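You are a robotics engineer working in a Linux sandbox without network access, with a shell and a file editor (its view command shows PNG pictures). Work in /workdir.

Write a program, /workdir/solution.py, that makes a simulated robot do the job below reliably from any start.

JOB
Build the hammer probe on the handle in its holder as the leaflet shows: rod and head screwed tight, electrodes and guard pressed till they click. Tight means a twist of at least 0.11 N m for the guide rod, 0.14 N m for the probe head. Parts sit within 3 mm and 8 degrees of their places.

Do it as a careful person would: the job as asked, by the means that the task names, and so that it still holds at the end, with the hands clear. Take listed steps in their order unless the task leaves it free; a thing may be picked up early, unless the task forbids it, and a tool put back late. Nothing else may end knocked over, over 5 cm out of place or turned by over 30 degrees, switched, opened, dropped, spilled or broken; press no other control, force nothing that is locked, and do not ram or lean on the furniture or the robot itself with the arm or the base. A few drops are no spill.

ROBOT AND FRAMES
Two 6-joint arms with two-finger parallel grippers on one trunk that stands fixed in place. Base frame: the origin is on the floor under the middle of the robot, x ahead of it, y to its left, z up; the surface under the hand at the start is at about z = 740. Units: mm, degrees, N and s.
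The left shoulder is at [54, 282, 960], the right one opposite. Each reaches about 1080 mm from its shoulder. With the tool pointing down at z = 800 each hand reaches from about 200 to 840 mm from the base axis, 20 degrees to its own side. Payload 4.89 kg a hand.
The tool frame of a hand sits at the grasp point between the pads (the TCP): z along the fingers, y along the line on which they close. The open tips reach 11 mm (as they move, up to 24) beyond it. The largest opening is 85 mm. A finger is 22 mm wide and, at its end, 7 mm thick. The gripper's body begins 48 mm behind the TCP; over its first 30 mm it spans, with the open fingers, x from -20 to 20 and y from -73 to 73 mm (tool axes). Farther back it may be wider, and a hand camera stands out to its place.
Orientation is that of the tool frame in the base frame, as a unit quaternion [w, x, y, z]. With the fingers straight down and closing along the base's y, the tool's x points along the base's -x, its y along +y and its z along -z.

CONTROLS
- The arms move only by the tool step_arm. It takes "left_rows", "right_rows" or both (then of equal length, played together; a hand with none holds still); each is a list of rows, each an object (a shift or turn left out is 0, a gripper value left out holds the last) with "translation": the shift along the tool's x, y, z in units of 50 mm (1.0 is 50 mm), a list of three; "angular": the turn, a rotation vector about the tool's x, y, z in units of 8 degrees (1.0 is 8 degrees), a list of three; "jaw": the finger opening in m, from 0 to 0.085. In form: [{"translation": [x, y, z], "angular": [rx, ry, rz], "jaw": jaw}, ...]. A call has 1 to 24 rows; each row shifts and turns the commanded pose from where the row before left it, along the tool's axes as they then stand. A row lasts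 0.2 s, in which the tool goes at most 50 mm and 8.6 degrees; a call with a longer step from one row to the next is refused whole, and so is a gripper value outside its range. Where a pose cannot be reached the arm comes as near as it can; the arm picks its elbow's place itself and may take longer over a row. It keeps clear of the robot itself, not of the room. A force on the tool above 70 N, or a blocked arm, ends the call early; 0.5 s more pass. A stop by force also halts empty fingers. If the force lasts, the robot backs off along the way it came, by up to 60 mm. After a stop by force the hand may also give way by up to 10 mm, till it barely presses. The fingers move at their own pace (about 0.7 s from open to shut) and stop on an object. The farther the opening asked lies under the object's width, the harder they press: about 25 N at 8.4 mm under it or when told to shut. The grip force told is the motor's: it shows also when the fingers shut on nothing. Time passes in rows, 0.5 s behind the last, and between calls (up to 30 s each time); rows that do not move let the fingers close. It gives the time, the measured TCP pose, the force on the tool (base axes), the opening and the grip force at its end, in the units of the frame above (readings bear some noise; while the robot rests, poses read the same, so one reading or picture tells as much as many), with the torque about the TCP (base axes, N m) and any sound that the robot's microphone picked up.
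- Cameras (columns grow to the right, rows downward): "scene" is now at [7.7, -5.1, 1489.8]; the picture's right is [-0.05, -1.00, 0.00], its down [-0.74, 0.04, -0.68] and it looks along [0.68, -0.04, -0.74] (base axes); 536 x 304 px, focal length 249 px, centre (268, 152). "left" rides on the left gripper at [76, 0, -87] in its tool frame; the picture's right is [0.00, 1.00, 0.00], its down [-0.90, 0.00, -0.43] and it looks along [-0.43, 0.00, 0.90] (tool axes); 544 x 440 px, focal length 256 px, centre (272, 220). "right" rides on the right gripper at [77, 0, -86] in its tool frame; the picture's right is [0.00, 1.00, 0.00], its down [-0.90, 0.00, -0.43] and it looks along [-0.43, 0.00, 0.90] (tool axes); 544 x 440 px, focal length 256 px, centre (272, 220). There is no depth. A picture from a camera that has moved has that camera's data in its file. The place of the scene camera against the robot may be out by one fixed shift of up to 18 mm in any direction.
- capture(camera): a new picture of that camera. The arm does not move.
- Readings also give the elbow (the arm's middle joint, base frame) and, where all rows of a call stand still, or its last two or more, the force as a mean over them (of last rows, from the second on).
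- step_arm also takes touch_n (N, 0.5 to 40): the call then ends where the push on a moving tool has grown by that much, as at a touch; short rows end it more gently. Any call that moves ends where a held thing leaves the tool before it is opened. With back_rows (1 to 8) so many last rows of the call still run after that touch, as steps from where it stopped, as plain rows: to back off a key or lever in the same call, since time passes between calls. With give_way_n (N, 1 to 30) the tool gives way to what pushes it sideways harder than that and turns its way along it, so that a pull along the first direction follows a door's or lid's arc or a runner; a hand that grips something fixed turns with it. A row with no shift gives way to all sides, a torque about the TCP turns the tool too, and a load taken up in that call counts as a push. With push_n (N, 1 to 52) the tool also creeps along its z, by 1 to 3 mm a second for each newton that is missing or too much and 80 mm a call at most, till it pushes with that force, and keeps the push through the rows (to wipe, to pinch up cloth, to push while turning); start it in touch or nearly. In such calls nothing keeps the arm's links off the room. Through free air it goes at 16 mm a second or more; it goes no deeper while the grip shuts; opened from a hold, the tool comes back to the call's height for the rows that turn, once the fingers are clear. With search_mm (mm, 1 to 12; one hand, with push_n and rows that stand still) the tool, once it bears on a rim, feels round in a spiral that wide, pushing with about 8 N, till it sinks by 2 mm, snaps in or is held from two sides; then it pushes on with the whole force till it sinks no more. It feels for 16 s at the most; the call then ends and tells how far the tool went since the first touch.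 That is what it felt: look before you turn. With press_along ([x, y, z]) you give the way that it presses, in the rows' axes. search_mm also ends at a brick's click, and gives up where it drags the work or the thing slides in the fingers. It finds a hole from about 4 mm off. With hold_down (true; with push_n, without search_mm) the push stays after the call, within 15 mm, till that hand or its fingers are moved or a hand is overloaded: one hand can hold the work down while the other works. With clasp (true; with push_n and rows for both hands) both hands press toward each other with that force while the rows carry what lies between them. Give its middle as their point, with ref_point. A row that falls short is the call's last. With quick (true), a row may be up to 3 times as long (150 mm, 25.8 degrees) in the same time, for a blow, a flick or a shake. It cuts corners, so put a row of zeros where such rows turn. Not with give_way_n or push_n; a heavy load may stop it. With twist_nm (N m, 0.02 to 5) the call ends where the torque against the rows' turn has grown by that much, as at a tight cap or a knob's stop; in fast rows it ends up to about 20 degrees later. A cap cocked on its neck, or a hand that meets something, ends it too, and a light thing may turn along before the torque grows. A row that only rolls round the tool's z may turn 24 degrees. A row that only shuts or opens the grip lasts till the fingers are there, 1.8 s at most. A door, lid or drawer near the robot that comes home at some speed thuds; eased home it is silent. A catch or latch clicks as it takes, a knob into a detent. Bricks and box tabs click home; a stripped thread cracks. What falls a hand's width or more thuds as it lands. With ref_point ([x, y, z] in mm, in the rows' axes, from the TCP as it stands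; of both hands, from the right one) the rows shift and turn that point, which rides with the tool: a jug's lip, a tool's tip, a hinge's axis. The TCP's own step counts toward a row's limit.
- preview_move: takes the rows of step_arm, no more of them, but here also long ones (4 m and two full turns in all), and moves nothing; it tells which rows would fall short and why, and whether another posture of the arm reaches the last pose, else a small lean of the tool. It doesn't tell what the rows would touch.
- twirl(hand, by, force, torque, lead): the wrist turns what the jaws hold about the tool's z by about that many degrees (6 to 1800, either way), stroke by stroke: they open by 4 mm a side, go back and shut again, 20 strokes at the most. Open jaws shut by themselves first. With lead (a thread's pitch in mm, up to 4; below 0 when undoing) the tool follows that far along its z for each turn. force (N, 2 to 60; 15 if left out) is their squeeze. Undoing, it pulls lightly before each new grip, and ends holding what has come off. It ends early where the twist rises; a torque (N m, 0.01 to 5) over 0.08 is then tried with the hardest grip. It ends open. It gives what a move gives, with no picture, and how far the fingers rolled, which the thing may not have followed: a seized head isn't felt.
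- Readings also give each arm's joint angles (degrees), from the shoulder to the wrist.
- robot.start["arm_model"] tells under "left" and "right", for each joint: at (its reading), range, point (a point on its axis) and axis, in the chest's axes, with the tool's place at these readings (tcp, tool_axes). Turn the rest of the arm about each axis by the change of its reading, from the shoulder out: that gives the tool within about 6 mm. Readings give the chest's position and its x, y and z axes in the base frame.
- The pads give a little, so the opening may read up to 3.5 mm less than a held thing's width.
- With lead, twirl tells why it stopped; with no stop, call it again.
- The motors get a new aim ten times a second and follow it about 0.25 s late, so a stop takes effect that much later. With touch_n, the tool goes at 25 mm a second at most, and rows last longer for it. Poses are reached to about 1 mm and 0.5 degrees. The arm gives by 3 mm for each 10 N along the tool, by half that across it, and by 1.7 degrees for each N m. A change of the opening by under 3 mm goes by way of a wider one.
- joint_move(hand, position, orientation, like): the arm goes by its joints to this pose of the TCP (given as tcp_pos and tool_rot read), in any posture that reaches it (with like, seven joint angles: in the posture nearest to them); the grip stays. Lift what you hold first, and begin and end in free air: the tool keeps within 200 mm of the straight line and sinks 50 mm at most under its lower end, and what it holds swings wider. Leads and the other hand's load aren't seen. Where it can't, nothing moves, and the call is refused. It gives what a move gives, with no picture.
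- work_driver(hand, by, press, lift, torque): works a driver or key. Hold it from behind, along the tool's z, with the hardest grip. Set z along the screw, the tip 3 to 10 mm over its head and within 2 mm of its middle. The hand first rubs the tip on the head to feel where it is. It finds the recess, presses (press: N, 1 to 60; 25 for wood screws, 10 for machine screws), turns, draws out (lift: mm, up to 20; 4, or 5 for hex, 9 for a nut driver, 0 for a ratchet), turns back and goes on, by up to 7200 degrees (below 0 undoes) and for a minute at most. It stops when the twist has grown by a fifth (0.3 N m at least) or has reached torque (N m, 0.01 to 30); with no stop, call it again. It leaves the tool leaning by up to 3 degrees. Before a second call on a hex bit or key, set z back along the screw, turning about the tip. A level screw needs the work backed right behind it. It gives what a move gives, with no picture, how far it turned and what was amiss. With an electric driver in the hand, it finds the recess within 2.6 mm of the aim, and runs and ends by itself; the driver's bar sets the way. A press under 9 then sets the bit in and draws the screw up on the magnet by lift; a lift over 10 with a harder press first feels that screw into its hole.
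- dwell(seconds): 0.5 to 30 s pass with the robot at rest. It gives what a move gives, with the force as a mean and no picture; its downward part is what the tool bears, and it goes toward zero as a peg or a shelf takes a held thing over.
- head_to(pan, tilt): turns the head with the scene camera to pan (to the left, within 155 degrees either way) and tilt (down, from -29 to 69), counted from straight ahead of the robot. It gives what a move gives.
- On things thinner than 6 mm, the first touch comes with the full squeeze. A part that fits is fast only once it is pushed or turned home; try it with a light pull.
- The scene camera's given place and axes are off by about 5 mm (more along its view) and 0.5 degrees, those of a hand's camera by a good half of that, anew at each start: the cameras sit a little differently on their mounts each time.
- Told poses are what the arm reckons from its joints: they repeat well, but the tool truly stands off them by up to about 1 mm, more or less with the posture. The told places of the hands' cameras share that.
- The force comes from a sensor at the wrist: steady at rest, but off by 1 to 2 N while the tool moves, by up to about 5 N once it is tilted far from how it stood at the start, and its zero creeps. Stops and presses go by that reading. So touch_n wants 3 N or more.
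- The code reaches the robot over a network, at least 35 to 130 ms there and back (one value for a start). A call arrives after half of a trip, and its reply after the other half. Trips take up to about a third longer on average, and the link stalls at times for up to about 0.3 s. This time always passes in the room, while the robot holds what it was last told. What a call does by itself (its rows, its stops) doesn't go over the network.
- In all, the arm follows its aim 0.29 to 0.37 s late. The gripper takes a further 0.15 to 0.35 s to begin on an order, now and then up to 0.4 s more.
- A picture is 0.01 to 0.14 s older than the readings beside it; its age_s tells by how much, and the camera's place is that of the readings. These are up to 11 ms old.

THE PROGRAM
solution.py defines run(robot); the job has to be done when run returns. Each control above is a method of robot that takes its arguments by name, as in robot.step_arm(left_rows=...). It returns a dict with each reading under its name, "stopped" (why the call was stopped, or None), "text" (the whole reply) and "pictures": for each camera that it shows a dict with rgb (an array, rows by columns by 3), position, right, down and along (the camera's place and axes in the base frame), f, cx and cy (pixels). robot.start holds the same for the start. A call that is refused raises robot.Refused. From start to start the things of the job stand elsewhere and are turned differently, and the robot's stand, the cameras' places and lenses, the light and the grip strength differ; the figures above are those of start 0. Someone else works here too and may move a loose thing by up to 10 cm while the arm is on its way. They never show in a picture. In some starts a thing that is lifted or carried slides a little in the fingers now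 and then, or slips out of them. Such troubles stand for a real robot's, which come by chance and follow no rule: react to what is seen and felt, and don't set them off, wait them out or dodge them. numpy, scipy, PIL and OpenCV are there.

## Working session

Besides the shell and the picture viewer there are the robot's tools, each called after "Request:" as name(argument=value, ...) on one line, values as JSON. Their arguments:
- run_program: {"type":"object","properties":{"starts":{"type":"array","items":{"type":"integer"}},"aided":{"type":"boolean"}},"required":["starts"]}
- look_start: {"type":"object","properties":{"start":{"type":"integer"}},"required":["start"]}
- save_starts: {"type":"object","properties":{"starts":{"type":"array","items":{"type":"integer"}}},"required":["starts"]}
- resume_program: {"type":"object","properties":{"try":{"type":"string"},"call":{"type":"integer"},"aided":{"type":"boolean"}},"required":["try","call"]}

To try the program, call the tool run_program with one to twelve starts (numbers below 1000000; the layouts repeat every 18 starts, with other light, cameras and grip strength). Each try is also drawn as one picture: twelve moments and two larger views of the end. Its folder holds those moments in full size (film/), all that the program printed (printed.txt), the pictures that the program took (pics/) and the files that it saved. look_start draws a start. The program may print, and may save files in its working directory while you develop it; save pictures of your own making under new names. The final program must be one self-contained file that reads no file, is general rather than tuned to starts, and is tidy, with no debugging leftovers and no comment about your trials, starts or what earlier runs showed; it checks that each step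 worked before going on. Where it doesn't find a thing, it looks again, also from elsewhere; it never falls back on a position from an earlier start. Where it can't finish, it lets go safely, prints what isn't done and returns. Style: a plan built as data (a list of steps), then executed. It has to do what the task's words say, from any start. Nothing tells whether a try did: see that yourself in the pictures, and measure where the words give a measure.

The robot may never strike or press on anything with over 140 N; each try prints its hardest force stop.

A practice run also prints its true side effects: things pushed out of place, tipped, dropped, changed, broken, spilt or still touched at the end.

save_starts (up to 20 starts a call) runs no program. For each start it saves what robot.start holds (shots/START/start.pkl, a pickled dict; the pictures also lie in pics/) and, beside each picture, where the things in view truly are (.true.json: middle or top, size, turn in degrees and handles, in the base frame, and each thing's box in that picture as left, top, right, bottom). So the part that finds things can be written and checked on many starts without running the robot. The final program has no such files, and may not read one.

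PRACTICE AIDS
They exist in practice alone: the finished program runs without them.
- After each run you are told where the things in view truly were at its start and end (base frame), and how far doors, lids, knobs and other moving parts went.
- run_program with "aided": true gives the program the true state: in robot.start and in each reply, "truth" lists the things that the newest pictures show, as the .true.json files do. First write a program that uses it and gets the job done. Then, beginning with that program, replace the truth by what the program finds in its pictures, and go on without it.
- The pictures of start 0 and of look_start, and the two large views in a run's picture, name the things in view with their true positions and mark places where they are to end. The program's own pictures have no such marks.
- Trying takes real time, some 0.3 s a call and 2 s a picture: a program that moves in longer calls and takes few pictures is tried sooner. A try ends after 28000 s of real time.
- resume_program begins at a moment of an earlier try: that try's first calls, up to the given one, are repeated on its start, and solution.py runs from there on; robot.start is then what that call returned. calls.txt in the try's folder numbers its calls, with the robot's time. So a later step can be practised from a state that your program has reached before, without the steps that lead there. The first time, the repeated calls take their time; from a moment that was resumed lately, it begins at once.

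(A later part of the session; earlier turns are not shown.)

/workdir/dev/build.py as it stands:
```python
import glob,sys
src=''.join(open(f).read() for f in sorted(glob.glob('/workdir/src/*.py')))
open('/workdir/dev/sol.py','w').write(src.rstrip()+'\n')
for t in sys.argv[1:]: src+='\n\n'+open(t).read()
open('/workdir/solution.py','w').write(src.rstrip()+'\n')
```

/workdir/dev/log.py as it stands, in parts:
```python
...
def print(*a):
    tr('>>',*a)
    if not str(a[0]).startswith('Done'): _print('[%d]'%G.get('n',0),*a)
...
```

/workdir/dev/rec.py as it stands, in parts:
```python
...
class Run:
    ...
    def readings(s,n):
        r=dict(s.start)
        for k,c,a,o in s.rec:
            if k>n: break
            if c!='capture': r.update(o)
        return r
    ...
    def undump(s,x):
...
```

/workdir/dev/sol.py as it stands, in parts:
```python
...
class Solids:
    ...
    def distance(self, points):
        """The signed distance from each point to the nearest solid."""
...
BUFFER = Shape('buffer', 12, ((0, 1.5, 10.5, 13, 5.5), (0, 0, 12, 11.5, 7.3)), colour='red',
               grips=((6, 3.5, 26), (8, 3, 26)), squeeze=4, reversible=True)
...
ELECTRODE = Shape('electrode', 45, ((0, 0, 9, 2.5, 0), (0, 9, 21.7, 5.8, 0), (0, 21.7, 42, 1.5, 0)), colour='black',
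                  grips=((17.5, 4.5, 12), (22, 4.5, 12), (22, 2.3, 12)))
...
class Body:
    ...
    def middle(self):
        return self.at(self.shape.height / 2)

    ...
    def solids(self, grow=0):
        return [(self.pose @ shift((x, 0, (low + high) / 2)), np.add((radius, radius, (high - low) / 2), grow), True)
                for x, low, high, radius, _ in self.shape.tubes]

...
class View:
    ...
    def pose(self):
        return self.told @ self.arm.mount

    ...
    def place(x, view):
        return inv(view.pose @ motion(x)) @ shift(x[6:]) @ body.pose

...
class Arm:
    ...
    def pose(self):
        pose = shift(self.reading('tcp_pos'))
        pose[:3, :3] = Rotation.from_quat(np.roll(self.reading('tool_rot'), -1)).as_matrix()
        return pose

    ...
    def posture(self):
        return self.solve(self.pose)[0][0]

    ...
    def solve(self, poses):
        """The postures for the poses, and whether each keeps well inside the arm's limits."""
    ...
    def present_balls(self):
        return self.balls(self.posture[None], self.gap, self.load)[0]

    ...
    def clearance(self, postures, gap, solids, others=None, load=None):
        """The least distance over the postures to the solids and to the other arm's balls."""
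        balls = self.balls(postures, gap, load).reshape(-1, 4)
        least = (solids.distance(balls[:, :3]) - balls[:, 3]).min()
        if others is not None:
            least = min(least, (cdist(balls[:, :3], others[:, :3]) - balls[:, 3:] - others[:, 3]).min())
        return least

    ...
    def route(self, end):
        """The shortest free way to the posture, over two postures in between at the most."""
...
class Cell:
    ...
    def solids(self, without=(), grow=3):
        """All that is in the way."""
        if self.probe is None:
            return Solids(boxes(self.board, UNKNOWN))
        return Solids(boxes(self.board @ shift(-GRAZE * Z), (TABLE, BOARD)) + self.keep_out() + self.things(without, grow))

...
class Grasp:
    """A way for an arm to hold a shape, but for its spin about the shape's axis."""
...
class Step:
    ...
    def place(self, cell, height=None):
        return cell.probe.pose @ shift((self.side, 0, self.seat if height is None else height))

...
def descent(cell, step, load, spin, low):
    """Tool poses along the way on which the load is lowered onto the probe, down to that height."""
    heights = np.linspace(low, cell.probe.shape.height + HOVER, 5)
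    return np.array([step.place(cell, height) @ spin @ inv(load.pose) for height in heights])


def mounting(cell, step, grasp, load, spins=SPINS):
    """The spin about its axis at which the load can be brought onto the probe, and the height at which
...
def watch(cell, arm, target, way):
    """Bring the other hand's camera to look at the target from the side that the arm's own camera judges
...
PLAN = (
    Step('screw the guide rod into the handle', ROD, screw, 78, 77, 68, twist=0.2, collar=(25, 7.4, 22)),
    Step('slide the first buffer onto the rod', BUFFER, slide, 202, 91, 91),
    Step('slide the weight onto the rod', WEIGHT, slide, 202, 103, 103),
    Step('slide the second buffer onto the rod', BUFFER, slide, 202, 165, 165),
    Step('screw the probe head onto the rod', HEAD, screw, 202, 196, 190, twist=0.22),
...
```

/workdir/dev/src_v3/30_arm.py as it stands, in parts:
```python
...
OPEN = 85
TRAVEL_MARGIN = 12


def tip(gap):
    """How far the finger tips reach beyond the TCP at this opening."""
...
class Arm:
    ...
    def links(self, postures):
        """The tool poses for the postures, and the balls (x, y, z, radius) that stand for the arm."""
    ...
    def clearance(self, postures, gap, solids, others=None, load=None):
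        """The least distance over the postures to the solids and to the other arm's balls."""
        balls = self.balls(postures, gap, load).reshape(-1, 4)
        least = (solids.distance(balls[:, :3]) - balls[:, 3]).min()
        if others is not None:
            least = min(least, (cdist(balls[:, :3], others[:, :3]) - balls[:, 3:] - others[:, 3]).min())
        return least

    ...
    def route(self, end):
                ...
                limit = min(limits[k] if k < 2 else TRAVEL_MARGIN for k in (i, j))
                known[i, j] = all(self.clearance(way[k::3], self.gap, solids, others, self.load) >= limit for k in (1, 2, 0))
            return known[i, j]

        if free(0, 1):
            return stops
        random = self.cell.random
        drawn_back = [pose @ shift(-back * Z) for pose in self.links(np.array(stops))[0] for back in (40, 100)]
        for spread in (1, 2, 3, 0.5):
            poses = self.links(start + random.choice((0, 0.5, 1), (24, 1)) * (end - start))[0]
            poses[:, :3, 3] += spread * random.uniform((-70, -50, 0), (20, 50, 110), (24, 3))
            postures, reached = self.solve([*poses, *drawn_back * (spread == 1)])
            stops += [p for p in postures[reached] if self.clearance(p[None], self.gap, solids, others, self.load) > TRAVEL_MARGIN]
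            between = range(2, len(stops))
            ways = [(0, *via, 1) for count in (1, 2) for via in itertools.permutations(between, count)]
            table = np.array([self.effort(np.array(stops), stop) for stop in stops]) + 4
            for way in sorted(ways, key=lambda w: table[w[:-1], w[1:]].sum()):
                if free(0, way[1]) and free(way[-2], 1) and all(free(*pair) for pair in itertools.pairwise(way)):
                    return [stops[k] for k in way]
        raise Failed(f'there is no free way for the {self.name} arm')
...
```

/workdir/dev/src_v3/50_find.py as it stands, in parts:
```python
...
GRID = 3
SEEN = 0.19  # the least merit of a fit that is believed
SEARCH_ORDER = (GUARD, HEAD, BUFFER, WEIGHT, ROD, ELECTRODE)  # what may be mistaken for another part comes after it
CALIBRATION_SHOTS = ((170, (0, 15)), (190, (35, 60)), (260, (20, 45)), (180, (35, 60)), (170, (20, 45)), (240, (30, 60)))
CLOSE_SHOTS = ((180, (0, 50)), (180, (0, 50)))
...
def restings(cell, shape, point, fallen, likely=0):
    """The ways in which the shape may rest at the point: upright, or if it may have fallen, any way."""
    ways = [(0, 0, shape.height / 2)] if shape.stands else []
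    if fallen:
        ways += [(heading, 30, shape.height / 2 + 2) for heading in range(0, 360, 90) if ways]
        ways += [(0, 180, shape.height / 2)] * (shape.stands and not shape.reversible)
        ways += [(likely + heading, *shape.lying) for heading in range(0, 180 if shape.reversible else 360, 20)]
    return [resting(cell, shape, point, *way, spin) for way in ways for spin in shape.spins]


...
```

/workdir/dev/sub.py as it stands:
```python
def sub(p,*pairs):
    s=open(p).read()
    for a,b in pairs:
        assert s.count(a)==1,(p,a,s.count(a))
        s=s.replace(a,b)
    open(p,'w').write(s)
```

```bash
cd /workdir; cat runs/026_start65/printed.txt; awk '$1>=185 && $1<=275' runs/026_start65/trace.txt | grep -vE "sight_probe|watch" | awk '!/sight_load/ || (c++%5==0)' | cut -c1-165 | head -90
```

```text
[47] FAULT guide rod [-121.  163.   25.]
undo guide rod 0.11 0.13 0.14 0.16 0.19
[257] Setback (slide the first buffer onto the rod): the buffer does not go on
undo probe head 0.18 0.18 0.20 0.22 0.21
[469] FAULT electrode [-64. -63.  76.]
[471] Setback (press the first electrode into the head): the electrode slipped out of the right hand
[559] Setback (press the guard onto the head): the guard has moved
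sim 1033 real 2222 cpu 40 calls 607
185 334    r 10 {'touch_n': 7}  p [656.1, -85.3, 774.0] F [-0.2, -0.3, -0.7] Tz 0.02 oF [0.0, -0.1, 0.2] 0.02 gap 44.1 0.0 
186 334 refine confirm buffer [186] score 0.42 moved [0.0, 0.3, -0.1] 0.4 err[0.8, 0.5, -0.9] tilt 1/0 yaw 0/-76.0
186 334 refine confirm buffer [178, 180, 183, 186] score 0.41 moved [-0.1, 0.1, 0.1] 0.2 err[0.8, 0.3, -0.7] tilt 1/0 yaw 0/-76.0
187 336    r 1  jaw 22.0 p [656.4, -86.3, 773.7] F [0.2, -0.3, 0.1] Tz 0.01 oF [0.4, -0.4, 0.0] 0.02 gap 25.9 11.9 
188 338    r 4   p [656.5, -85.5, 788.6] F [0.3, -0.5, -0.2] Tz 0.0 oF [0.2, -0.1, 0.1] 0.03 gap 25.9 11.2 
189 340    r 5   p [655.9, -85.4, 853.7] F [-0.1, -0.3, -0.7] Tz -0.01 oF [0.1, -0.2, 0.2] 0.02 gap 25.9 11.5 
190 343    r 9   p [693.9, -4.3, 1038.2] F [-1.1, -0.6, 0.2] Tz -0.01 oF [-0.1, 0.0, 0.2] 0.0 gap 25.9 11.2 
191 344    r 4   p [709.8, 30.1, 1006.9] F [0.2, -0.1, -0.3] Tz 0.01 oF [-0.3, -0.5, -0.1] 0.01 gap 25.9 11.3 
192 348    l 13   p [658.0, 120.9, 1047.2] F [-0.5, 0.6, -0.1] Tz 0.07 oF [-0.4, -0.2, 0.0] 0.01 gap 53.9 0.0 
193 349    r 2   p [709.9, 29.9, 1006.9] F [-0.7, 0.2, -0.2] Tz 0.02 oF [-0.7, 0.5, 0.2] 0.1 gap 25.9 11.4 
195 349 refine sight_load buffer [194, 195] score 0.32 moved [0.1, 0.0, 0.6] 0.7 err[1.1, 1.0, -0.1] tilt 1/0 yaw 0/-76.0
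196 351    r 4   p [710.1, 28.9, 989.8] F [-0.9, -0.5, -1.1] Tz 0.01 oF [-0.7, 0.7, 0.1] 0.08 gap 25.9 11.2 
198 351 refine sight_load buffer [197, 198] score 0.31 moved [0.3, 0.2, -0.2] 0.2 err[1.6, 1.4, -1.5] tilt 0/1 yaw -0/-76.0
199 354    l 13   p [480.6, 380.3, 1030.8] F [0.2, -0.4, -0.4] Tz 0.02 oF [-0.1, -0.2, -0.9] 0.02 gap 53.9 0.0 
200 356    r 5   p [709.3, 27.9, 982.3] F [-0.6, -0.4, 0.4] Tz 0.02 oF [0.2, -0.4, -0.4] 0.01 gap 25.9 10.4 
201 360    r 13 {'touch_n': 4}  p [709.3, 28.2, 961.9] F [0.2, -0.1, -1.0] Tz 0.01 oF [0.0, -0.1, -0.1] 0.02 gap 25.9 10.8 stopped in row 13 (right hand): the force 
202 362    r 8   p [709.3, 27.9, 1006.2] F [-0.6, -0.1, -0.4] Tz -0.01 oF [0.0, -0.3, 0.1] 0.01 gap 25.9 11.0 
203 366    l 13   p [657.5, 119.6, 1047.3] F [-0.4, 0.3, 0.1] Tz 0.07 oF [-0.1, -0.8, -0.8] 0.02 gap 53.9 0.2 
204 367    r 2   p [709.0, 28.2, 1006.0] F [-0.9, -0.3, -0.3] Tz 0.01 oF [-0.5, 0.6, 0.0] 0.07 gap 25.9 10.9 
206 367 refine sight_load buffer [205, 206] score 0.32 moved [-0.2, -0.2, 0.1] 0.4 err[0.5, 0.3, -0.2] tilt 0/1 yaw -0/-76.0
207 368    r 3   p [710.1, 28.3, 990.3] F [-0.2, 0.3, -0.4] Tz 0.01 oF [-0.8, 0.2, -0.2] 0.13 gap 25.9 11.1 
209 368 refine sight_load buffer [208, 209] score 0.30 moved [0.2, 0.3, -0.2] 0.3 err[1.7, 0.9, -1.1] tilt 1/1 yaw -0/-76.0
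210 372    l 13   p [480.6, 379.9, 1030.9] F [-0.1, -0.2, 0.2] Tz 0.01 oF [-0.5, 0.2, -1.2] 0.01 gap 53.9 0.2 
211 374    r 5   p [709.2, 28.0, 982.6] F [-0.1, 0.1, -0.4] Tz 0.01 oF [-0.2, -0.1, -0.1] 0.02 gap 25.9 11.4 
212 377    r 14 {'touch_n': 4}  p [709.5, 27.9, 961.9] F [-0.1, -0.4, -0.5] Tz 0.0 oF [0.2, -0.6, -0.1] 0.0 gap 25.9 10.6 stopped in row 14 (right hand): the force o
213 380    r 8   p [708.7, 27.9, 1006.5] F [-0.5, 0.1, -0.9] Tz 0.0 oF [0.2, -0.2, -0.4] 0.01 gap 25.9 10.5 
214 383    l 13   p [657.3, 119.2, 1047.3] F [-0.5, 0.4, 0.2] Tz 0.1 oF [0.1, -0.4, -0.6] 0.02 gap 53.9 0.0 
215 384    r 2   p [709.3, 28.0, 1006.4] F [-0.2, -0.2, -0.4] Tz 0.01 oF [-0.3, 0.2, 0.0] 0.08 gap 25.9 11.4 
217 384 refine sight_load buffer [216, 217] score 0.31 moved [-0.3, -0.2, 0.5] 0.3 err[0.6, 0.4, -0.5] tilt 0/1 yaw 0/-76.0
218 386    r 4   p [709.9, 28.1, 990.4] F [-0.4, 0.2, -0.4] Tz 0.02 oF [-0.2, 0.1, 0.1] 0.07 gap 25.9 10.9 
220 386 refine sight_load buffer [219, 220] score 0.30 moved [0.2, 0.1, -0.6] 0.5 err[1.5, 0.6, -1.1] tilt 1/1 yaw 0/-76.0
221 390    l 13   p [479.8, 379.6, 1029.9] F [0.2, -0.1, 0.1] Tz 0.01 oF [-0.5, 0.0, -0.2] 0.0 gap 53.9 0.0 
222 392    r 5   p [710.9, 29.2, 982.3] F [0.2, -0.6, -0.3] Tz 0.02 oF [0.2, 0.2, 0.2] 0.0 gap 25.9 11.0 
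223 395    r 13 {'touch_n': 4}  p [712.2, 28.8, 962.0] F [-0.8, -0.4, 0.5] Tz 0.03 oF [0.1, -0.2, 0.0] 0.01 gap 25.9 10.9 stopped in row 13 (right hand): the force o
224 397    r 8   p [712.1, 28.2, 1006.9] F [-0.6, -0.2, -0.4] Tz 0.01 oF [0.6, 0.1, 0.5] 0.01 gap 25.9 11.0 
225 401    l 13   p [658.1, 119.8, 1047.6] F [-0.6, 0.5, -0.1] Tz 0.1 oF [0.1, -0.8, -0.8] 0.01 gap 53.9 0.0 
226 402    r 2   p [709.9, 28.7, 1006.9] F [-0.3, -1.1, -0.7] Tz 0.02 oF [-0.6, 0.3, 0.1] 0.1 gap 25.9 11.0 
228 402 refine sight_load buffer [227, 228] score 0.31 moved [-0.0, -0.1, 0.3] 0.4 err[1.2, 1.0, -0.4] tilt 1/1 yaw 0/-76.0
229 404    r 4   p [709.0, 28.8, 990.1] F [-0.8, -0.1, -0.4] Tz 0.03 oF [-0.7, 0.3, 0.0] 0.12 gap 25.9 11.3 
231 404 refine sight_load buffer [230, 231] score 0.31 moved [0.3, 0.0, -0.1] 0.2 err[0.7, 1.2, -1.3] tilt 0/1 yaw -0/-76.0
232 408    l 13   p [480.8, 380.0, 1029.9] F [0.3, -0.2, -0.2] Tz 0.01 oF [-0.2, -0.1, 0.0] 0.02 gap 53.9 0.0 
233 410    r 5   p [709.2, 27.6, 983.2] F [-0.2, -0.5, -0.3] Tz 0.02 oF [0.4, -0.2, 0.2] 0.0 gap 25.9 11.0 
234 413    r 14 {'touch_n': 4}  p [708.8, 28.8, 961.8] F [-0.5, 0.0, -0.7] Tz 0.01 oF [-0.2, -0.1, 0.3] 0.02 gap 25.9 10.9 stopped in row 14 (right hand): the force 
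235 415    r 8   p [708.1, 28.7, 1006.8] F [-0.3, -0.4, -0.7] Tz 0.01 oF [0.3, -0.2, 0.4] 0.02 gap 25.9 10.5 
236 419    l 13   p [657.5, 119.7, 1047.1] F [-0.4, 0.6, 0.2] Tz 0.05 oF [-0.2, 0.3, -1.2] 0.02 gap 53.9 0.0 
237 420    r 2   p [710.0, 27.8, 1006.6] F [-1.1, 0.0, -1.0] Tz 0.02 oF [-0.5, 0.5, 0.0] 0.09 gap 25.9 10.7 
239 420 refine sight_load buffer [238, 239] score 0.31 moved [-0.2, -0.0, 0.2] 0.2 err[1.3, 1.1, -0.6] tilt 1/1 yaw 0/-76.0
240 422    r 4   p [710.1, 28.5, 990.1] F [-0.3, -0.6, -1.1] Tz 0.04 oF [-0.5, 0.6, 0.1] 0.06 gap 25.9 11.2 
242 422 refine sight_load buffer [241, 242] score 0.30 moved [0.1, 0.1, -0.4] 0.1 err[0.8, 1.1, -1.5] tilt 1/1 yaw 0/-76.0
243 426    l 13   p [481.6, 380.0, 1030.8] F [0.5, 0.0, 0.1] Tz 0.0 oF [0.0, -0.1, -0.4] 0.03 gap 53.9 0.0 
244 427    r 5   p [710.4, 29.6, 982.8] F [-0.3, -0.5, -0.7] Tz 0.04 oF [0.3, -0.2, 0.0] 0.01 gap 25.9 10.9 
245 431    r 14 {'touch_n': 4}  p [708.5, 31.3, 961.7] F [0.4, -0.9, -0.4] Tz 0.01 oF [0.0, 0.3, 0.2] -0.01 gap 25.9 10.7 stopped in row 14 (right hand): the force o
246 433    r 8   p [708.6, 30.4, 1006.8] F [-0.1, 0.1, -0.6] Tz 0.0 oF [0.0, -0.1, 0.3] 0.0 gap 25.9 11.2 
247 437    l 13   p [658.1, 120.0, 1047.0] F [-0.3, 0.4, 0.2] Tz 0.07 oF [-0.1, 0.0, -0.2] 0.02 gap 53.9 0.0 
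248 438    r 2   p [709.4, 28.4, 1006.6] F [-0.1, 0.4, -0.3] Tz 0.02 oF [-0.8, 0.3, 0.3] 0.14 gap 25.9 11.2 
250 438 refine sight_load buffer [249, 250] score 0.31 moved [-0.0, 0.1, 0.5] 0.4 err[1.0, 1.0, -0.5] tilt 0/1 yaw 0/-76.0
251 440    r 4   p [709.5, 28.3, 990.2] F [0.2, 0.1, -0.1] Tz 0.04 oF [-0.8, 0.2, 0.2] 0.14 gap 25.9 11.7 
253 440 refine sight_load buffer [252, 253] score 0.31 moved [-0.0, 0.2, -0.5] 0.3 err[1.1, 1.1, -1.4] tilt 1/1 yaw 0/-76.0
254 444    l 13   p [479.9, 379.9, 1029.9] F [0.1, -0.3, 0.2] Tz 0.0 oF [0.1, 0.3, -1.6] 0.02 gap 53.9 0.0 
255 445    r 5   p [710.1, 26.6, 982.2] F [-0.2, 0.6, -0.6] Tz 0.02 oF [0.1, 0.0, -0.1] 0.0 gap 25.9 11.0 
256 447    r 13 {'touch_n': 4}  p [710.3, 26.8, 974.3] F [-0.3, 0.2, 0.3] Tz 0.03 oF [0.3, 0.0, 0.6] 0.01 gap 25.9 11.2 stopped in row 7 (right hand): the force on t
257 449    r 6   p [710.1, 26.6, 1006.2] F [-0.1, -0.7, -1.0] Tz 0.01 oF [0.3, 0.1, 0.2] 0.01 gap 25.9 11.7 
257 449 >> Setback (slide the first buffer onto the rod): the buffer does not go on
257 449 stand_back 
258 451    r 5 {'touch_n': 12}  p [710.0, 26.7, 1014.8] F [0.2, 0.1, -1.0] Tz 0.02 oF [0.3, 0.2, 0.4] 0.01 gap 25.9 10.5 
259 452    r 1   p [709.9, 26.7, 1014.7] F [-0.1, 0.2, -1.0] Tz 0.01 oF [0.2, 0.0, 0.3] 0.0 gap 25.9 11.2 
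259 452 ===== slide the first buffer onto the rod
260 454    r 3   p [710.1, 28.1, 1006.9] F [-0.4, 0.1, -0.5] Tz 0.03 oF [0.2, -0.1, 0.0] 0.0 gap 25.9 10.9 
261 457    l 12   p [630.1, 96.8, 1047.8] F [-0.9, 0.2, 1.0] Tz 0.11 oF [-0.2, -0.1, 0.1] 0.02 gap 53.9 0.0 
262 458    r 2   p [710.0, 28.0, 1006.9] F [0.4, 0.0, -0.4] Tz 0.02 oF [-1.0, 0.4, 1.0] 0.09 gap 25.9 11.1 
264 458 refine sight_load buffer [263, 264] score 0.33 moved [-0.1, -0.2, -0.1] 0.0 err[1.4, 0.5, -0.8] tilt 0/1 yaw 0/-76.0
265 460    r 4   p [710.0, 28.9, 990.8] F [-0.3, -0.1, -0.8] Tz 0.03 oF [-0.9, 0.0, 1.1] 0.12 gap 25.9 10.8 
267 460 refine sight_load buffer [266, 267] score 0.33 moved [0.4, 0.3, -0.4] 0.5 err[1.8, 1.7, -1.2] tilt 1/1 yaw 0/-76.0
268 464    l 12   p [479.7, 379.6, 1030.4] F [0.2, -0.2, 0.1] Tz 0.0 oF [0.0, -0.6, -0.6] 0.01 gap 53.9 0.0 
269 466    r 5   p [709.0, 28.7, 982.2] F [-0.2, 0.4, -0.7] Tz 0.02 oF [-0.2, -0.3, 0.0] 0.01 gap 25.9 11.2 
270 469    r 13 {'touch_n': 4}  p [709.1, 28.9, 956.2] F [0.6, -0.1, -0.4] Tz 0.02 oF [0.3, -0.2, 0.1] 0.0 gap 25.9 10.8 
271 472    r 13 {'touch_n': 5}  p [708.7, 29.2, 906.9] F [-0.3, 0.5, 0.0] Tz 0.03 oF [0.7, 0.0, 0.0] -0.02 gap 25.9 10.8 
271 472 let_go 
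272 474    r 1  jaw 44.0 p [708.7, 29.1, 906.9] F [-0.9, 0.2, -0.1] Tz 0.03 oF [0.4, 0.1, -0.2] -0.01 gap 44.4 0.1 
273 476    r 9   p [708.2, 28.7, 1006.4] F [-0.1, 0.3, -0.1] Tz 0.0 oF [0.3, -0.1, 0.5] 0.01 gap 44.4 0.1 
273 476 examine 
274 480    r 15   p [480.8, -380.3, 1031.0] F [0.0, 0.4, -0.8] Tz 0.01 oF [0.3, 0.1, 0.4] 0.0 gap 44.4 0.1 
275 483    l 12   p [683.6, 74.1, 949.7] F [-0.4, 0.2, 0.0] Tz 0.07 oF [-0.1, 0.5, -0.3] 0.02 gap 53.9 0.0 
```

```bash
cd /workdir; cat > /tmp/st.py <<'E'
import glob,re
for f in sorted(glob.glob('runs/02[1346]_start*/trace.txt')+glob.glob('runs/019_start*/trace.txt')+glob.glob('runs/020_start*/trace.txt')):
    out={}; step=None
    for l in open(f):
        if '=====' in l: step=l.split('===== ')[1].strip()
        if step and 'slide' in step[:6] and "{'touch_n': 4}" in l:
            z=float(re.search(r'p \[([^\]]*)\]',l).group(1).split(',')[2]); out.setdefault(step.split()[2][:3],[]).append(('%d'%z)+('!' if 'stopped' in l else ''))
    print(f.split('/')[1],' | '.join(k+' '+' '.join(v) for k,v in out.items()))
E
python /tmp/st.py
```

```text
019_start24 fir 957 | wei 988 | sec 953
019_start25 fir 959 | wei 988
019_start26 fir 954 | wei 988 | sec 957
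019_start27 fir 955 | wei 988 | sec 956
019_start28 fir 956 | wei 988 | sec 956
019_start29 fir 957 | wei 989 | sec 956
019_start30 fir 957 | wei 989 | sec 955
019_start31 fir 956 | wei 989 | sec 956
019_start32 fir 955 | wei 988 | sec 957
019_start33 fir 956 | wei 986
019_start34 fir 956 | wei 987
019_start35 fir 956 | wei 990 | sec 956
020_start36 
020_start37 
020_start38 
020_start39 
021_start36 
021_start37 
021_start38 
023_start40 fir 956 | wei 989 | sec 954
023_start48 fir 955 | wei 988 | sec 956
024_start52 fir 957 | wei 988 | sec 955
024_start53 fir 957 | wei 988 | sec 935
024_start54 fir 956 | wei 989 | sec 957
024_start55 fir 955 | wei 990
024_start56 fir 957 | sec 957
024_start57 fir 954 | wei 988 | sec 955
024_start58 fir 955 | wei 989 | sec 952
024_start59 fir 957 | wei 990 | sec 956
024_start60 fir 956 | wei 988 | sec 955
024_start61 fir 956 | sec 956
026_start62 fir 955 | wei 988 | sec 781!
026_start63 fir 956 | wei 988
026_start64 fir 955 | wei 989 | sec 956
026_start65 fir 961! 961! 962! 961! 961! 974! 956 | wei 988 | sec 956
026_start66 fir 957 | wei 988 | sec 956
026_start67 fir 954 | wei 987 | sec 957
026_start68 fir 955 | wei 987 | sec 956
026_start69 fir 956 | wei 987 | sec 954
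```

```bash
cd /workdir; for s in 64 66 69; do echo == $s; grep undo runs/026_start$s/printed.txt; awk '/ tighten/{f=1} /let_go/{if(f&&n>3){f=0;n=0;print "--"}} f&&/twists ->/{n++; printf "%s ", $5 $6 $7 $8}' runs/026_start$s/trace.txt; done
```

```text
== 64
undo guide rod 0.06 0.08 0.08 0.07 0.10
undo probe head 0.18 0.19 0.21 0.19 0.17
[-0.01-0.1] [0.02-0.01] [0.110.01] [0.05-0.06] [0.140.02] [0.130.01] [0.130.05] [0.150.09] [0.20.05] [0.170.03] [0.140.07] [0.190.09] [0.20.12] [-0.04-0.12] [-0.07-0.15] [-0.08-0.22] [-0.13-0.22] [-0.11-0.23] [-0.1-0.23] [-0.14-0.25] [0.140.08] --
[0.04-0.04] [0.180.09] [0.190.1] [0.220.13] [0.20.14] [0.210.16] [0.220.15] [0.230.09] [0.230.12] [0.270.17] [0.270.22] [0.02-0.05] [0.03-0.03] [-0.16-0.21] [-0.18-0.21] [-0.18-0.25] [-0.19-0.21] [-0.15-0.2] [0.160.07] [0.220.1] [0.230.13] [0.270.2] --
== 66
undo guide rod 0.12 0.14 0.13 0.12 0.18
undo probe head 0.15 0.15 0.15 0.16 0.14
[0.08-0.71] [0.19-0.61] [0.18-0.6] [0.09-0.65] [0.22-0.58] [0.25-0.5] [0.21-0.59] [0.25-0.54] [0.28-0.5] [0.09-0.68] [0.04-0.72] [-0.05-0.82] [-0.1-0.82] [-0.07-0.83] [-0.08-0.79] [-0.14-0.85] [0.19-0.58] [0.22-0.56] [0.33-0.49] --
[-0.-0.72] [0.16-0.58] [0.18-0.59] [0.18-0.59] [0.18-0.6] [0.2-0.58] [0.2-0.58] [0.2-0.61] [0.2-0.57] [0.25-0.56] [0.25-0.53] [0.24-0.51] [-0.-0.77] [-0.-0.76] [-0.18-0.88] [-0.19-0.88] [-0.2-0.87] [-0.2-0.89] [-0.2-0.85] [0.18-0.54] [0.2-0.52] --
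== 69
undo guide rod 0.18 0.18 0.16 0.13 0.19
undo probe head 0.15 0.13 0.15 0.13 0.13
[0.230.06] [0.220.16] [0.320.17] [0.350.19] [0.340.18] [0.390.14] [0.370.14] [0.410.14] [0.380.16] [0.320.14] [0.390.23] [0.420.19] [0.450.26] [0.22-0.01] [0.26-0.04] [-0.03-0.11] [0.-0.15] [0.-0.11] [0.1-0.15] [0.05-0.21] [0.390.21] [0.390.18] [0.390.14] [0.30.04] [0.30.05] [0.310.1] [0.340.17] [0.380.24] --
[-0.03-0.02] [0.140.2] [0.140.17] [0.170.2] [0.170.24] [-0.03-0.03] [-0.03-0.02] [-0.23-0.13] [-0.22-0.09] [-0.2-0.15] [-0.19-0.13] [-0.19-0.13] [0.120.15] [0.160.19] [0.170.17] [0.170.24] --
```

```bash
cd /workdir; python dev/build.py >/dev/null; cat > dev/t_route.py <<'E'
import sys,time,numpy as np,sol
from sol import *
from rec import Run
def state(run,st,n):
    R=Run(run,st); c=R.cell; c.readings=R.readings(n); c.calibrated=True
    k=max(k for k in R.states if k<=n); R.undump(R.states[k]['cell'])
    later=[e for e in R.vis if e[0]=='best_fit' and k<=e[2]<=n]
    if later: R.undump(later[-1][3][0])
    return R,c
if __name__=='__main__':
    R,c=state('026',63,586); L,Rt=c.arms
    Rt.grasp=Grasp(Rt,ELECTRODE,*ELECTRODE.grips[0]); Rt.load=Rt.grasp.load
    c.loose=[b for b in c.loose if norm(b.middle[:2]-(521,-149))>10]
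    print(np.round(L.posture),np.round(Rt.posture),np.round(L.solve(L.home)[0]))
    s=c.solids(); print('room',L.clearance(L.posture[None],L.gap,s),L.clearance(L.posture[None],L.gap,s,Rt.present_balls()))
    for k in range(6):
        c.random=np.random.default_rng(k); t=time.time()
        try: print(np.round(L.route(L.solve(L.home)[0][0])).tolist(),'%.1f'%(time.time()-t))
        except Failed as e: print(e,'%.1f'%(time.time()-t))
    R,c=state('026',62,402); L,Rt=c.arms
    Rt.grasp=Grasp(Rt,BUFFER,*BUFFER.grips[1],-48); Rt.load=Rt.grasp.load
    c.loose=[b for b in c.loose if b.shape is not BUFFER]; step=PLAN[3]
    print(np.round(L.posture),np.round(Rt.posture),np.round(Rt.pose,2))
    spin,low=mounting(c,step,Rt.grasp,Rt.load)
    L.travel=lambda pose:(print('goal',np.round(pose[:3,3]),np.round(L.solve(pose)[0][0])),print(np.round(L.route(L.solve(pose)[0][0])).tolist()))
    for k in range(4):
        c.random=np.random.default_rng(k); t=time.time()
        try: watch(c,Rt,step.place(c,step.entry)[:3,3],descent(c,step,Rt.load,spin,step.entry+6))
        except Failed as e: print(e,'%.1f'%(time.time()-t))
E
dev/py dev/t_route.py
```

```text
[-48.  37.  79. -33.  53.  51.] [ 19.  34.  64.  -2.  -5. -73.] [[ 13. -10. 116.  -0.  -0. -13.]]
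room 98.92379760742188 25.654557344400587
there is no free way for the left arm 1.0
[[-48.0, 37.0, 79.0, -33.0, 53.0, 51.0], [-30.0, -5.0, 110.0, -10.0, 30.0, 33.0], [13.0, -10.0, 116.0, -0.0, -0.0, -13.0]] 0.2
[[-48.0, 37.0, 79.0, -33.0, 53.0, 51.0], [-48.0, 35.0, 80.0, -33.0, 53.0, 51.0], [-34.0, 9.0, 93.0, -8.0, 30.0, 37.0], [13.0, -10.0, 116.0, -0.0, -0.0, -13.0]] 0.5
[[-48.0, 37.0, 79.0, -33.0, 53.0, 51.0], [-45.0, 24.0, 96.0, -36.0, 52.0, 47.0], [13.0, -10.0, 116.0, -0.0, -0.0, -13.0]] 0.1
[[-48.0, 37.0, 79.0, -33.0, 53.0, 51.0], [-48.0, 27.0, 88.0, -33.0, 53.0, 51.0], [-48.0, 15.0, 92.0, -33.0, 53.0, 51.0], [13.0, -10.0, 116.0, -0.0, -0.0, -13.0]] 0.6
[[-48.0, 37.0, 79.0, -33.0, 53.0, 51.0], [-33.0, 4.0, 101.0, -8.0, 30.0, 36.0], [13.0, -10.0, 116.0, -0.0, -0.0, -13.0]] 0.1
[ 13. -10. 116.   0.  -0. -13.] [ 31.  54.  38.  17. -46.  67.] [[ 1.7000e-01 -9.7000e-01  1.9000e-01  7.5320e+02]
 [-6.4000e-01 -2.6000e-01 -7.2000e-01 -5.3700e+01]
 [ 7.5000e-01  0.0000e+00 -6.7000e-01  1.0019e+03]
 [ 0.0000e+00  0.0000e+00  0.0000e+00  1.0000e+00]]
goal [ 635.  -70. 1023.] [-42.  40.  96. -66.  39.  15.]
there is no free way for the left arm 1.5
goal [ 635.  -70. 1023.] [-42.  40.  96. -66.  39.  15.]
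there is no free way for the left arm 2.0
goal [ 635.  -70. 1023.] [-42.  40.  96. -66.  39.  15.]
there is no free way for the left arm 1.9
goal [ 635.  -70. 1023.] [-42.  40.  96. -66.  39.  15.]
[[13.0, -10.0, 116.0, 0.0, -0.0, -13.0], [-37.0, 5.0, 102.0, -24.0, 31.0, 23.0], [-41.0, 36.0, 101.0, -67.0, 38.0, 15.0], [-42.0, 40.0, 96.0, -66.0, 39.0, 15.0]]
```

```bash
cd /workdir; cat > /tmp/e.py <<'E'
import sys; sys.path.insert(0,'dev')
from sub import sub
sub('src/30_arm.py',("""        for spread in (1, 2, 3, 0.5):
            poses = self.links(start + random.choice((0, 0.5, 1), (24, 1)) * (end - start))[0]
            poses[:, :3, 3] += spread * random.uniform((-70, -50, 0), (20, 50, 110), (24, 3))
""","""        for spread, drawn_in in ((1, 0), (1, 50), (2, 0), (0.5, 50), (3, 0), (0.5, 20)):
            folds = random.uniform(0, drawn_in, (24, 2)) @ [(0, -1, 0.5, 0, 0, 0), (0, 0, 0.5, 0, 0, 0)]
            poses = self.links(start + random.choice((0, 0.5, 1), (24, 1)) * (end - start) + folds)[0]
            poses[:, :3, 3] += spread * random.uniform((-70, -50, 0), (20, 50, 110), (24, 3))
"""),("""self.solve([*poses, *drawn_back * (spread == 1)])""","""self.solve([*poses, *drawn_back * (len(stops) == 2)])"""))
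E
python /tmp/e.py; python dev/build.py >/dev/null; sed -i 's/range(6):/range(14):/; s/range(4):/range(14):/' dev/t_route.py; dev/py dev/t_route.py | cut -c1-170
```

```text
[-48.  37.  79. -33.  53.  51.] [ 19.  34.  64.  -2.  -5. -73.] [[ 13. -10. 116.  -0.  -0. -13.]]
room 98.92379760742188 25.654557344400587
[[-48.0, 37.0, 79.0, -33.0, 53.0, 51.0], [-49.0, 21.0, 103.0, -32.0, 54.0, 52.0], [13.0, -10.0, 116.0, -0.0, -0.0, -13.0]] 0.2
[[-48.0, 37.0, 79.0, -33.0, 53.0, 51.0], [-43.0, 2.0, 117.0, -38.0, 51.0, 45.0], [13.0, -10.0, 116.0, -0.0, -0.0, -13.0]] 0.1
[[-48.0, 37.0, 79.0, -33.0, 53.0, 51.0], [-44.0, 27.0, 111.0, -37.0, 51.0, 45.0], [13.0, -10.0, 116.0, -0.0, -0.0, -13.0]] 0.1
[[-48.0, 37.0, 79.0, -33.0, 53.0, 51.0], [-49.0, 22.0, 92.0, -32.0, 54.0, 52.0], [13.0, -10.0, 116.0, -0.0, -0.0, -13.0]] 0.3
[[-48.0, 37.0, 79.0, -33.0, 53.0, 51.0], [-46.0, 27.0, 109.0, -35.0, 52.0, 48.0], [13.0, -10.0, 116.0, -0.0, -0.0, -13.0]] 0.4
[[-48.0, 37.0, 79.0, -33.0, 53.0, 51.0], [-48.0, 21.0, 92.0, -33.0, 53.0, 51.0], [13.0, -10.0, 116.0, -0.0, -0.0, -13.0]] 0.1
[[-48.0, 37.0, 79.0, -33.0, 53.0, 51.0], [-48.0, 16.0, 110.0, -32.0, 54.0, 52.0], [13.0, -10.0, 116.0, -0.0, -0.0, -13.0]] 0.3
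[[-48.0, 37.0, 79.0, -33.0, 53.0, 51.0], [-45.0, 16.0, 98.0, -36.0, 52.0, 48.0], [13.0, -10.0, 116.0, -0.0, -0.0, -13.0]] 0.1
[[-48.0, 37.0, 79.0, -33.0, 53.0, 51.0], [-28.0, -29.0, 134.0, -11.0, 29.0, 30.0], [13.0, -10.0, 116.0, -0.0, -0.0, -13.0]] 0.2
[[-48.0, 37.0, 79.0, -33.0, 53.0, 51.0], [-47.0, 32.0, 91.0, -34.0, 53.0, 50.0], [13.0, -10.0, 116.0, -0.0, -0.0, -13.0]] 0.6
[[-48.0, 37.0, 79.0, -33.0, 53.0, 51.0], [-48.0, 19.0, 91.0, -33.0, 53.0, 51.0], [13.0, -10.0, 116.0, -0.0, -0.0, -13.0]] 0.4
[[-48.0, 37.0, 79.0, -33.0, 53.0, 51.0], [-47.0, 22.0, 100.0, -34.0, 53.0, 50.0], [13.0, -10.0, 116.0, -0.0, -0.0, -13.0]] 0.2
[[-48.0, 37.0, 79.0, -33.0, 53.0, 51.0], [-47.0, 22.0, 105.0, -34.0, 53.0, 49.0], [13.0, -10.0, 116.0, -0.0, -0.0, -13.0]] 0.2
[[-48.0, 37.0, 79.0, -33.0, 53.0, 51.0], [-47.0, 21.0, 95.0, -34.0, 53.0, 50.0], [13.0, -10.0, 116.0, -0.0, -0.0, -13.0]] 0.6
[ 13. -10. 116.   0.  -0. -13.] [ 31.  54.  38.  17. -46.  67.] [[ 1.7000e-01 -9.7000e-01  1.9000e-01  7.5320e+02]
 [-6.4000e-01 -2.6000e-01 -7.2000e-01 -5.3700e+01]
 [ 7.5000e-01  0.0000e+00 -6.7000e-01  1.0019e+03]
 [ 0.0000e+00  0.0000e+00  0.0000e+00  1.0000e+00]]
goal [ 635.  -70. 1023.] [-42.  40.  96. -66.  39.  15.]
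[[13.0, -10.0, 116.0, 0.0, -0.0, -13.0], [-43.0, 24.0, 117.0, -66.0, 40.0, 16.0], [-42.0, 40.0, 96.0, -66.0, 39.0, 15.0]]
goal [ 635.  -70. 1023.] [-42.  40.  96. -66.  39.  15.]
[[13.0, -10.0, 116.0, 0.0, -0.0, -13.0], [-42.0, 23.0, 120.0, -66.0, 39.0, 15.0], [-42.0, 40.0, 96.0, -66.0, 39.0, 15.0]]
goal [ 635.  -70. 1023.] [-42.  40.  96. -66.  39.  15.]
[[13.0, -10.0, 116.0, 0.0, -0.0, -13.0], [-8.0, -5.0, 134.0, -35.0, 16.0, -4.0], [-35.0, 29.0, 111.0, -68.0, 33.0, 12.0], [-42.0, 40.0, 96.0, -66.0, 39.0, 15.0]]
goal [ 635.  -70. 1023.] [-42.  40.  96. -66.  39.  15.]
[[13.0, -10.0, 116.0, 0.0, -0.0, -13.0], [-9.0, -3.0, 139.0, -35.0, 17.0, -4.0], [-42.0, 40.0, 96.0, -66.0, 39.0, 15.0]]
goal [ 635.  -70. 1023.] [-42.  40.  96. -66.  39.  15.]
[[13.0, -10.0, 116.0, 0.0, -0.0, -13.0], [-22.0, -26.0, 137.0, -30.0, 24.0, 8.0], [-42.0, 40.0, 96.0, -66.0, 39.0, 15.0]]
goal [ 635.  -70. 1023.] [-42.  40.  96. -66.  39.  15.]
[[13.0, -10.0, 116.0, 0.0, -0.0, -13.0], [-20.0, -3.0, 133.0, -31.0, 23.0, 6.0], [-42.0, 40.0, 96.0, -66.0, 39.0, 15.0]]
goal [ 635.  -70. 1023.] [-42.  40.  96. -66.  39.  15.]
[[13.0, -10.0, 116.0, 0.0, -0.0, -13.0], [-36.0, 10.0, 126.0, -68.0, 34.0, 13.0], [-42.0, 40.0, 96.0, -66.0, 39.0, 15.0]]
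goal [ 635.  -70. 1023.] [-42.  40.  96. -66.  39.  15.]
[[13.0, -10.0, 116.0, 0.0, -0.0, -13.0], [-44.0, 22.0, 124.0, -66.0, 42.0, 17.0], [-42.0, 40.0, 96.0, -66.0, 39.0, 15.0]]
goal [ 635.  -70. 1023.] [-42.  40.  96. -66.  39.  15.]
[[13.0, -10.0, 116.0, 0.0, -0.0, -13.0], [-17.0, 2.0, 130.0, -32.0, 21.0, 3.0], [-42.0, 40.0, 96.0, -66.0, 39.0, 15.0]]
goal [ 635.  -70. 1023.] [-42.  40.  96. -66.  39.  15.]
[[13.0, -10.0, 116.0, 0.0, -0.0, -13.0], [-44.0, 1.0, 123.0, -66.0, 41.0, 17.0], [-43.0, 25.0, 114.0, -66.0, 40.0, 16.0], [-42.0, 40.0, 96.0, -66.0, 39.0, 15.0]]
goal [ 635.  -70. 1023.] [-42.  40.  96. -66.  39.  15.]
[[13.0, -10.0, 116.0, 0.0, -0.0, -13.0], [-43.0, 15.0, 129.0, -66.0, 41.0, 16.0], [-42.0, 40.0, 96.0, -66.0, 39.0, 15.0]]
goal [ 635.  -70. 1023.] [-42.  40.  96. -66.  39.  15.]
[[13.0, -10.0, 116.0, 0.0, -0.0, -13.0], [-23.0, -8.0, 134.0, -30.0, 24.0, 9.0], [-42.0, 40.0, 96.0, -66.0, 39.0, 15.0]]
goal [ 635.  -70. 1023.] [-42.  40.  96. -66.  39.  15.]
[[13.0, -10.0, 116.0, 0.0, -0.0, -13.0], [-37.0, -1.0, 127.0, -68.0, 35.0, 13.0], [-42.0, 40.0, 96.0, -66.0, 39.0, 15.0]]
goal [ 635.  -70. 1023.] [-42.  40.  96. -66.  39.  15.]
[[13.0, -10.0, 116.0, 0.0, -0.0, -13.0], [-12.0, 0.0, 132.0, -34.0, 18.0, -1.0], [-42.0, 40.0, 96.0, -66.0, 39.0, 15.0]]
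```

```bash
cd /workdir; cat > /tmp/w.py <<'E'
import glob,pickle,numpy as np
from sol import *
from rec import Run
out=[]
for f in sorted(glob.glob('runs/02[46]_start*')):
    R=Run(*f.split('/')[1].split('_start')); c=R.cell; m=[]
    for n,k,a,o in R.rec:
        if k!='step_arm': continue
        c.readings.update(o); arm=c.arms['right_rows' in a]; P=arm.posture
        b=arm.links(P[None])[1][0][14:]
        m.append((np.min(norm(b[:,:2],axis=1)-b[:,3]),*P[:3]))
    m=np.array(m); print(f[-7:],np.round(m[m[:,0].argmin()]),np.round(m[:,2].min()),np.round(m[:,3].max()))
E
cp /tmp/w.py dev/t_w.py; dev/py dev/t_w.py
```

```text
start52 [284. -24.  14. 131.] -11.0 131.0
start53 [207.  39.  18. 126.] -11.0 135.0
start54 [263.  48.  28.  95.] -11.0 129.0
start55 [320.  38.  26.  98.] -11.0 117.0
start56 [280.  26.  13. 129.] -11.0 134.0
start57 [317. -50.  40.  80.] -12.0 125.0
start58 [326.  40.  34.  96.] -11.0 128.0
start59 [310.  38.  24. 101.] -11.0 134.0
start60 [272.  46.  37. 100.] -11.0 132.0
start61 [269.  34.  21. 119.] -11.0 125.0
start62 [354.  28.  33. 111.] -11.0 119.0
start63 [170. -43.  32. 131.] -11.0 134.0
start64 [272. -48.  28.  90.] -11.0 127.0
start65 [292. -34.  16. 109.] -11.0 131.0
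start66 [270.  46.  38. 100.] -11.0 137.0
start67 [265. -33.  18. 120.] -11.0 139.0
start68 [266. -45.  25.  99.] -11.0 128.0
start69 [292.  37.  29. 109.] -11.0 119.0
```

```bash
cd /workdir; cat > /tmp/e.py <<'E'
import sys; sys.path.insert(0,'dev')
from sub import sub
sub('src/30_arm.py',("""        \"\"\"The least distance over the postures to the solids and to the other arm's balls.\"\"\"
        balls = self.balls(postures, gap, load).reshape(-1, 4)
        least = (solids.distance(balls[:, :3]) - balls[:, 3]).min()
""","""        \"\"\"The least distance over the postures to the solids, to the other arm's balls, and of the wrist to the trunk.\"\"\"
        balls = self.balls(postures, gap, load)
        wrist, balls = balls[:, -WRIST_BALLS:], balls.reshape(-1, 4)
        least = min((solids.distance(balls[:, :3]) - balls[:, 3]).min(), norm(wrist[..., :2], axis=-1).min() - TRUNK_RANGE)
"""),("""TRAVEL_MARGIN = 12
""","""TRAVEL_MARGIN = 12
WRIST_BALLS = 11   # so many of an arm's last balls stand for its wrist
TRUNK_RANGE = 220  # how near to the base's axis their middles may come
"""))
sub('src/50_find.py',("""        ways += [(heading, 30, shape.height / 2 + 2) for heading in range(0, 360, 90) if ways]
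""","""        ways += [(heading, 30, shape.height / 2 + 2) for heading in range(0, 360, 90) if shape.stands]
        ways += [(0, 0, shape.height / 2 + perch) for perch in PERCHES if shape.stands]
"""),("""SEEN = 0.19  # the least merit of a fit that is believed
""","""SEEN = 0.19  # the least merit of a fit that is believed
PERCHES = (7, 13)  # how high over the floor a fallen part may stand, on the holder's foot or on the block
"""))
E
python /tmp/e.py; python dev/build.py >/dev/null; cat dev/t_insp.py; cat dev/t_fall.py
```

```text
import glob,re,collections
from rec import *
from multiprocessing import Pool
def one(d):
    run,st=re.findall(r'(\d+)_start(\d+)',d)[0]; R=Run(run,st); out=[]
    for e in R.vis:
        if e[0]=='best_fit' and e[1]=='inspect' and e[3][1][1][0]=='guide rod':
            cell,part,views=R.undump(e[3]); cell.observe=lambda *a,**k:views
            T=[t for w in views for t in (w.truth or []) if t['name']=='guide rod']
            if not T: continue
            try: inspect(cell,part); out.append('%s/%s:%d %.1f'%(run,st,e[2],norm(part.middle-T[0]['centre'])))
            except Failed as x: out.append('%s/%s:%d FAIL'%(run,st,e[2]))
    return out
with Pool(2) as p: print(*sum(p.map(one,sorted(glob.glob('/workdir/runs/02[234]_start*')+glob.glob('/workdir/runs/019_start*'))),[]),sep='; ')
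import sys,time,collections
from t_plan import *
def setup(seed,k,how):
    rng=np.random.default_rng(seed); r=Fake(seed%18); cell=Cell(r)
    L=world(cell,r.start['truth']); cell.calibrated=True
    for st in PLAN[:k]:
        L.remove(next(b for b in L if b.shape is st.shape))
        cell.probe=Body(joined((cell.probe.shape,0,0),(st.shape,st.side,st.seat)),cell.probe.pose@turn(Z*rng.uniform(-90,90)*(st.shape is HEAD)))
    step=PLAN[k]; sh=step.shape
    L=[b for b in L if b.shape is not sh]; cell.loose=L
    S=Solids(cell.things(grow=0))
    while True:
        near=rng.random()<0.4
        p=apply(cell.board,np.array([*(rng.uniform(-90,90,2) if near else rng.uniform((-230,-300),(170,300))),0]))
        tilt={'up':0,'down':180,'lie':90}[how]
        if how=='lie': tilt={'guide rod':94,'electrode':90,'probe head':90}.get(sh.name,90)
        b=Body(sh,turn(Z*rng.uniform(0,360))@turn(tilt*Y)@turn(Z*rng.uniform(0,360))@shift(-Z*sh.height/2))
        b.pose=shift(p*(X+Y)+Z*(cell.floor(p)-b.lowest))@b.pose
        B=b.balls(); pts=np.array([b.at(0),b.at(sh.height),*B[:,:3]])
        if (S.distance(B[:,:3])-B[:,3]).min()>0 and np.ptp(cell.floor(pts))==0 and (sh is ROD or np.ptp(cell.floor(p+sh.radius*np.array([X,-X,Y,-Y])))==0): break
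    cell.loose.append(b); gap=(S.distance(B[:,:3])-B[:,3]).min()
    for a in cell.arms: a.park()
    return r,cell,step,b,gap
def one(a):
    import signal
    def h(*x): raise TimeoutError
    signal.signal(signal.SIGALRM,h); signal.alarm(100)
    try: return one_(a)
    except TimeoutError: return a[1],a[2],False,'seed %d TIMEOUT '%a[0]+' '.join(LOG)+' '+' '.join(f.name for f in traceback.extract_tb(sys.exc_info()[2]))
    finally: signal.alarm(0)
def one_(a):
    seed,k,how=a; LOG.clear(); r,cell,step,b,gap=setup(seed,k,how); at=apply(inv(cell.board),b.middle); t=time.process_time(); ok=True
    sh=sol.shove
    def shv(c,p):
        ln=sol.Arm.line; moves=[]
        def line(a,goal,step=15,**o):
            if step==4: moves.append(goal[:3,3]-a.pose[:3,3]); LOG.append('SHOVE%d'%angle(goal[:3,2],-Z))
            return ln(a,goal,step,**o)
        sol.Arm.line=line; sh(c,p); sol.Arm.line=ln
        if moves: p.pose=shift(unit(moves[0])*70)@p.pose
        else: LOG.append('NOSHOVE')
    sol.shove=shv
    for cell.setbacks in range(3):
        try: bring_on(cell,fetch(cell,step),step); ok=True; break
        except Failed as e:
            LOG.append('!! '+str(e).replace('neither hand can get at the','')); ok=False; stand_back(cell)
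            if 'NOSHOVE' in LOG: break
    sol.shove=sh
    return k,how,ok,'seed %d at %s gap %d cpu %d '%(seed,np.round(at[:2]),gap,time.process_time()-t)+' '.join(LOG)
if __name__=='__main__':
    patch(); n=int(sys.argv[1])
    cases=[(int(x.split(':')[0]),x.split(':')[1]) for x in sys.argv[2:]]
    with Pool(2) as p:
        for k,how in cases:
            R=p.map(one,[(s,k,how) for s in range(n)],1)
            print(PLAN[k].shape.name,how,sum(r[2] for r in R),'/',n,'| setdown',sum('SET_DOWN' in r[3] for r in R),'handover',sum('HAND_OVER' in r[3] for r in R),flush=True)
            for r in R:
                if not r[2] or '!!' in r[3] or 'SET_DOWN' in r[3] and how=='lie' and k!=4: print('    ',r[2],r[3],flush=True)
```

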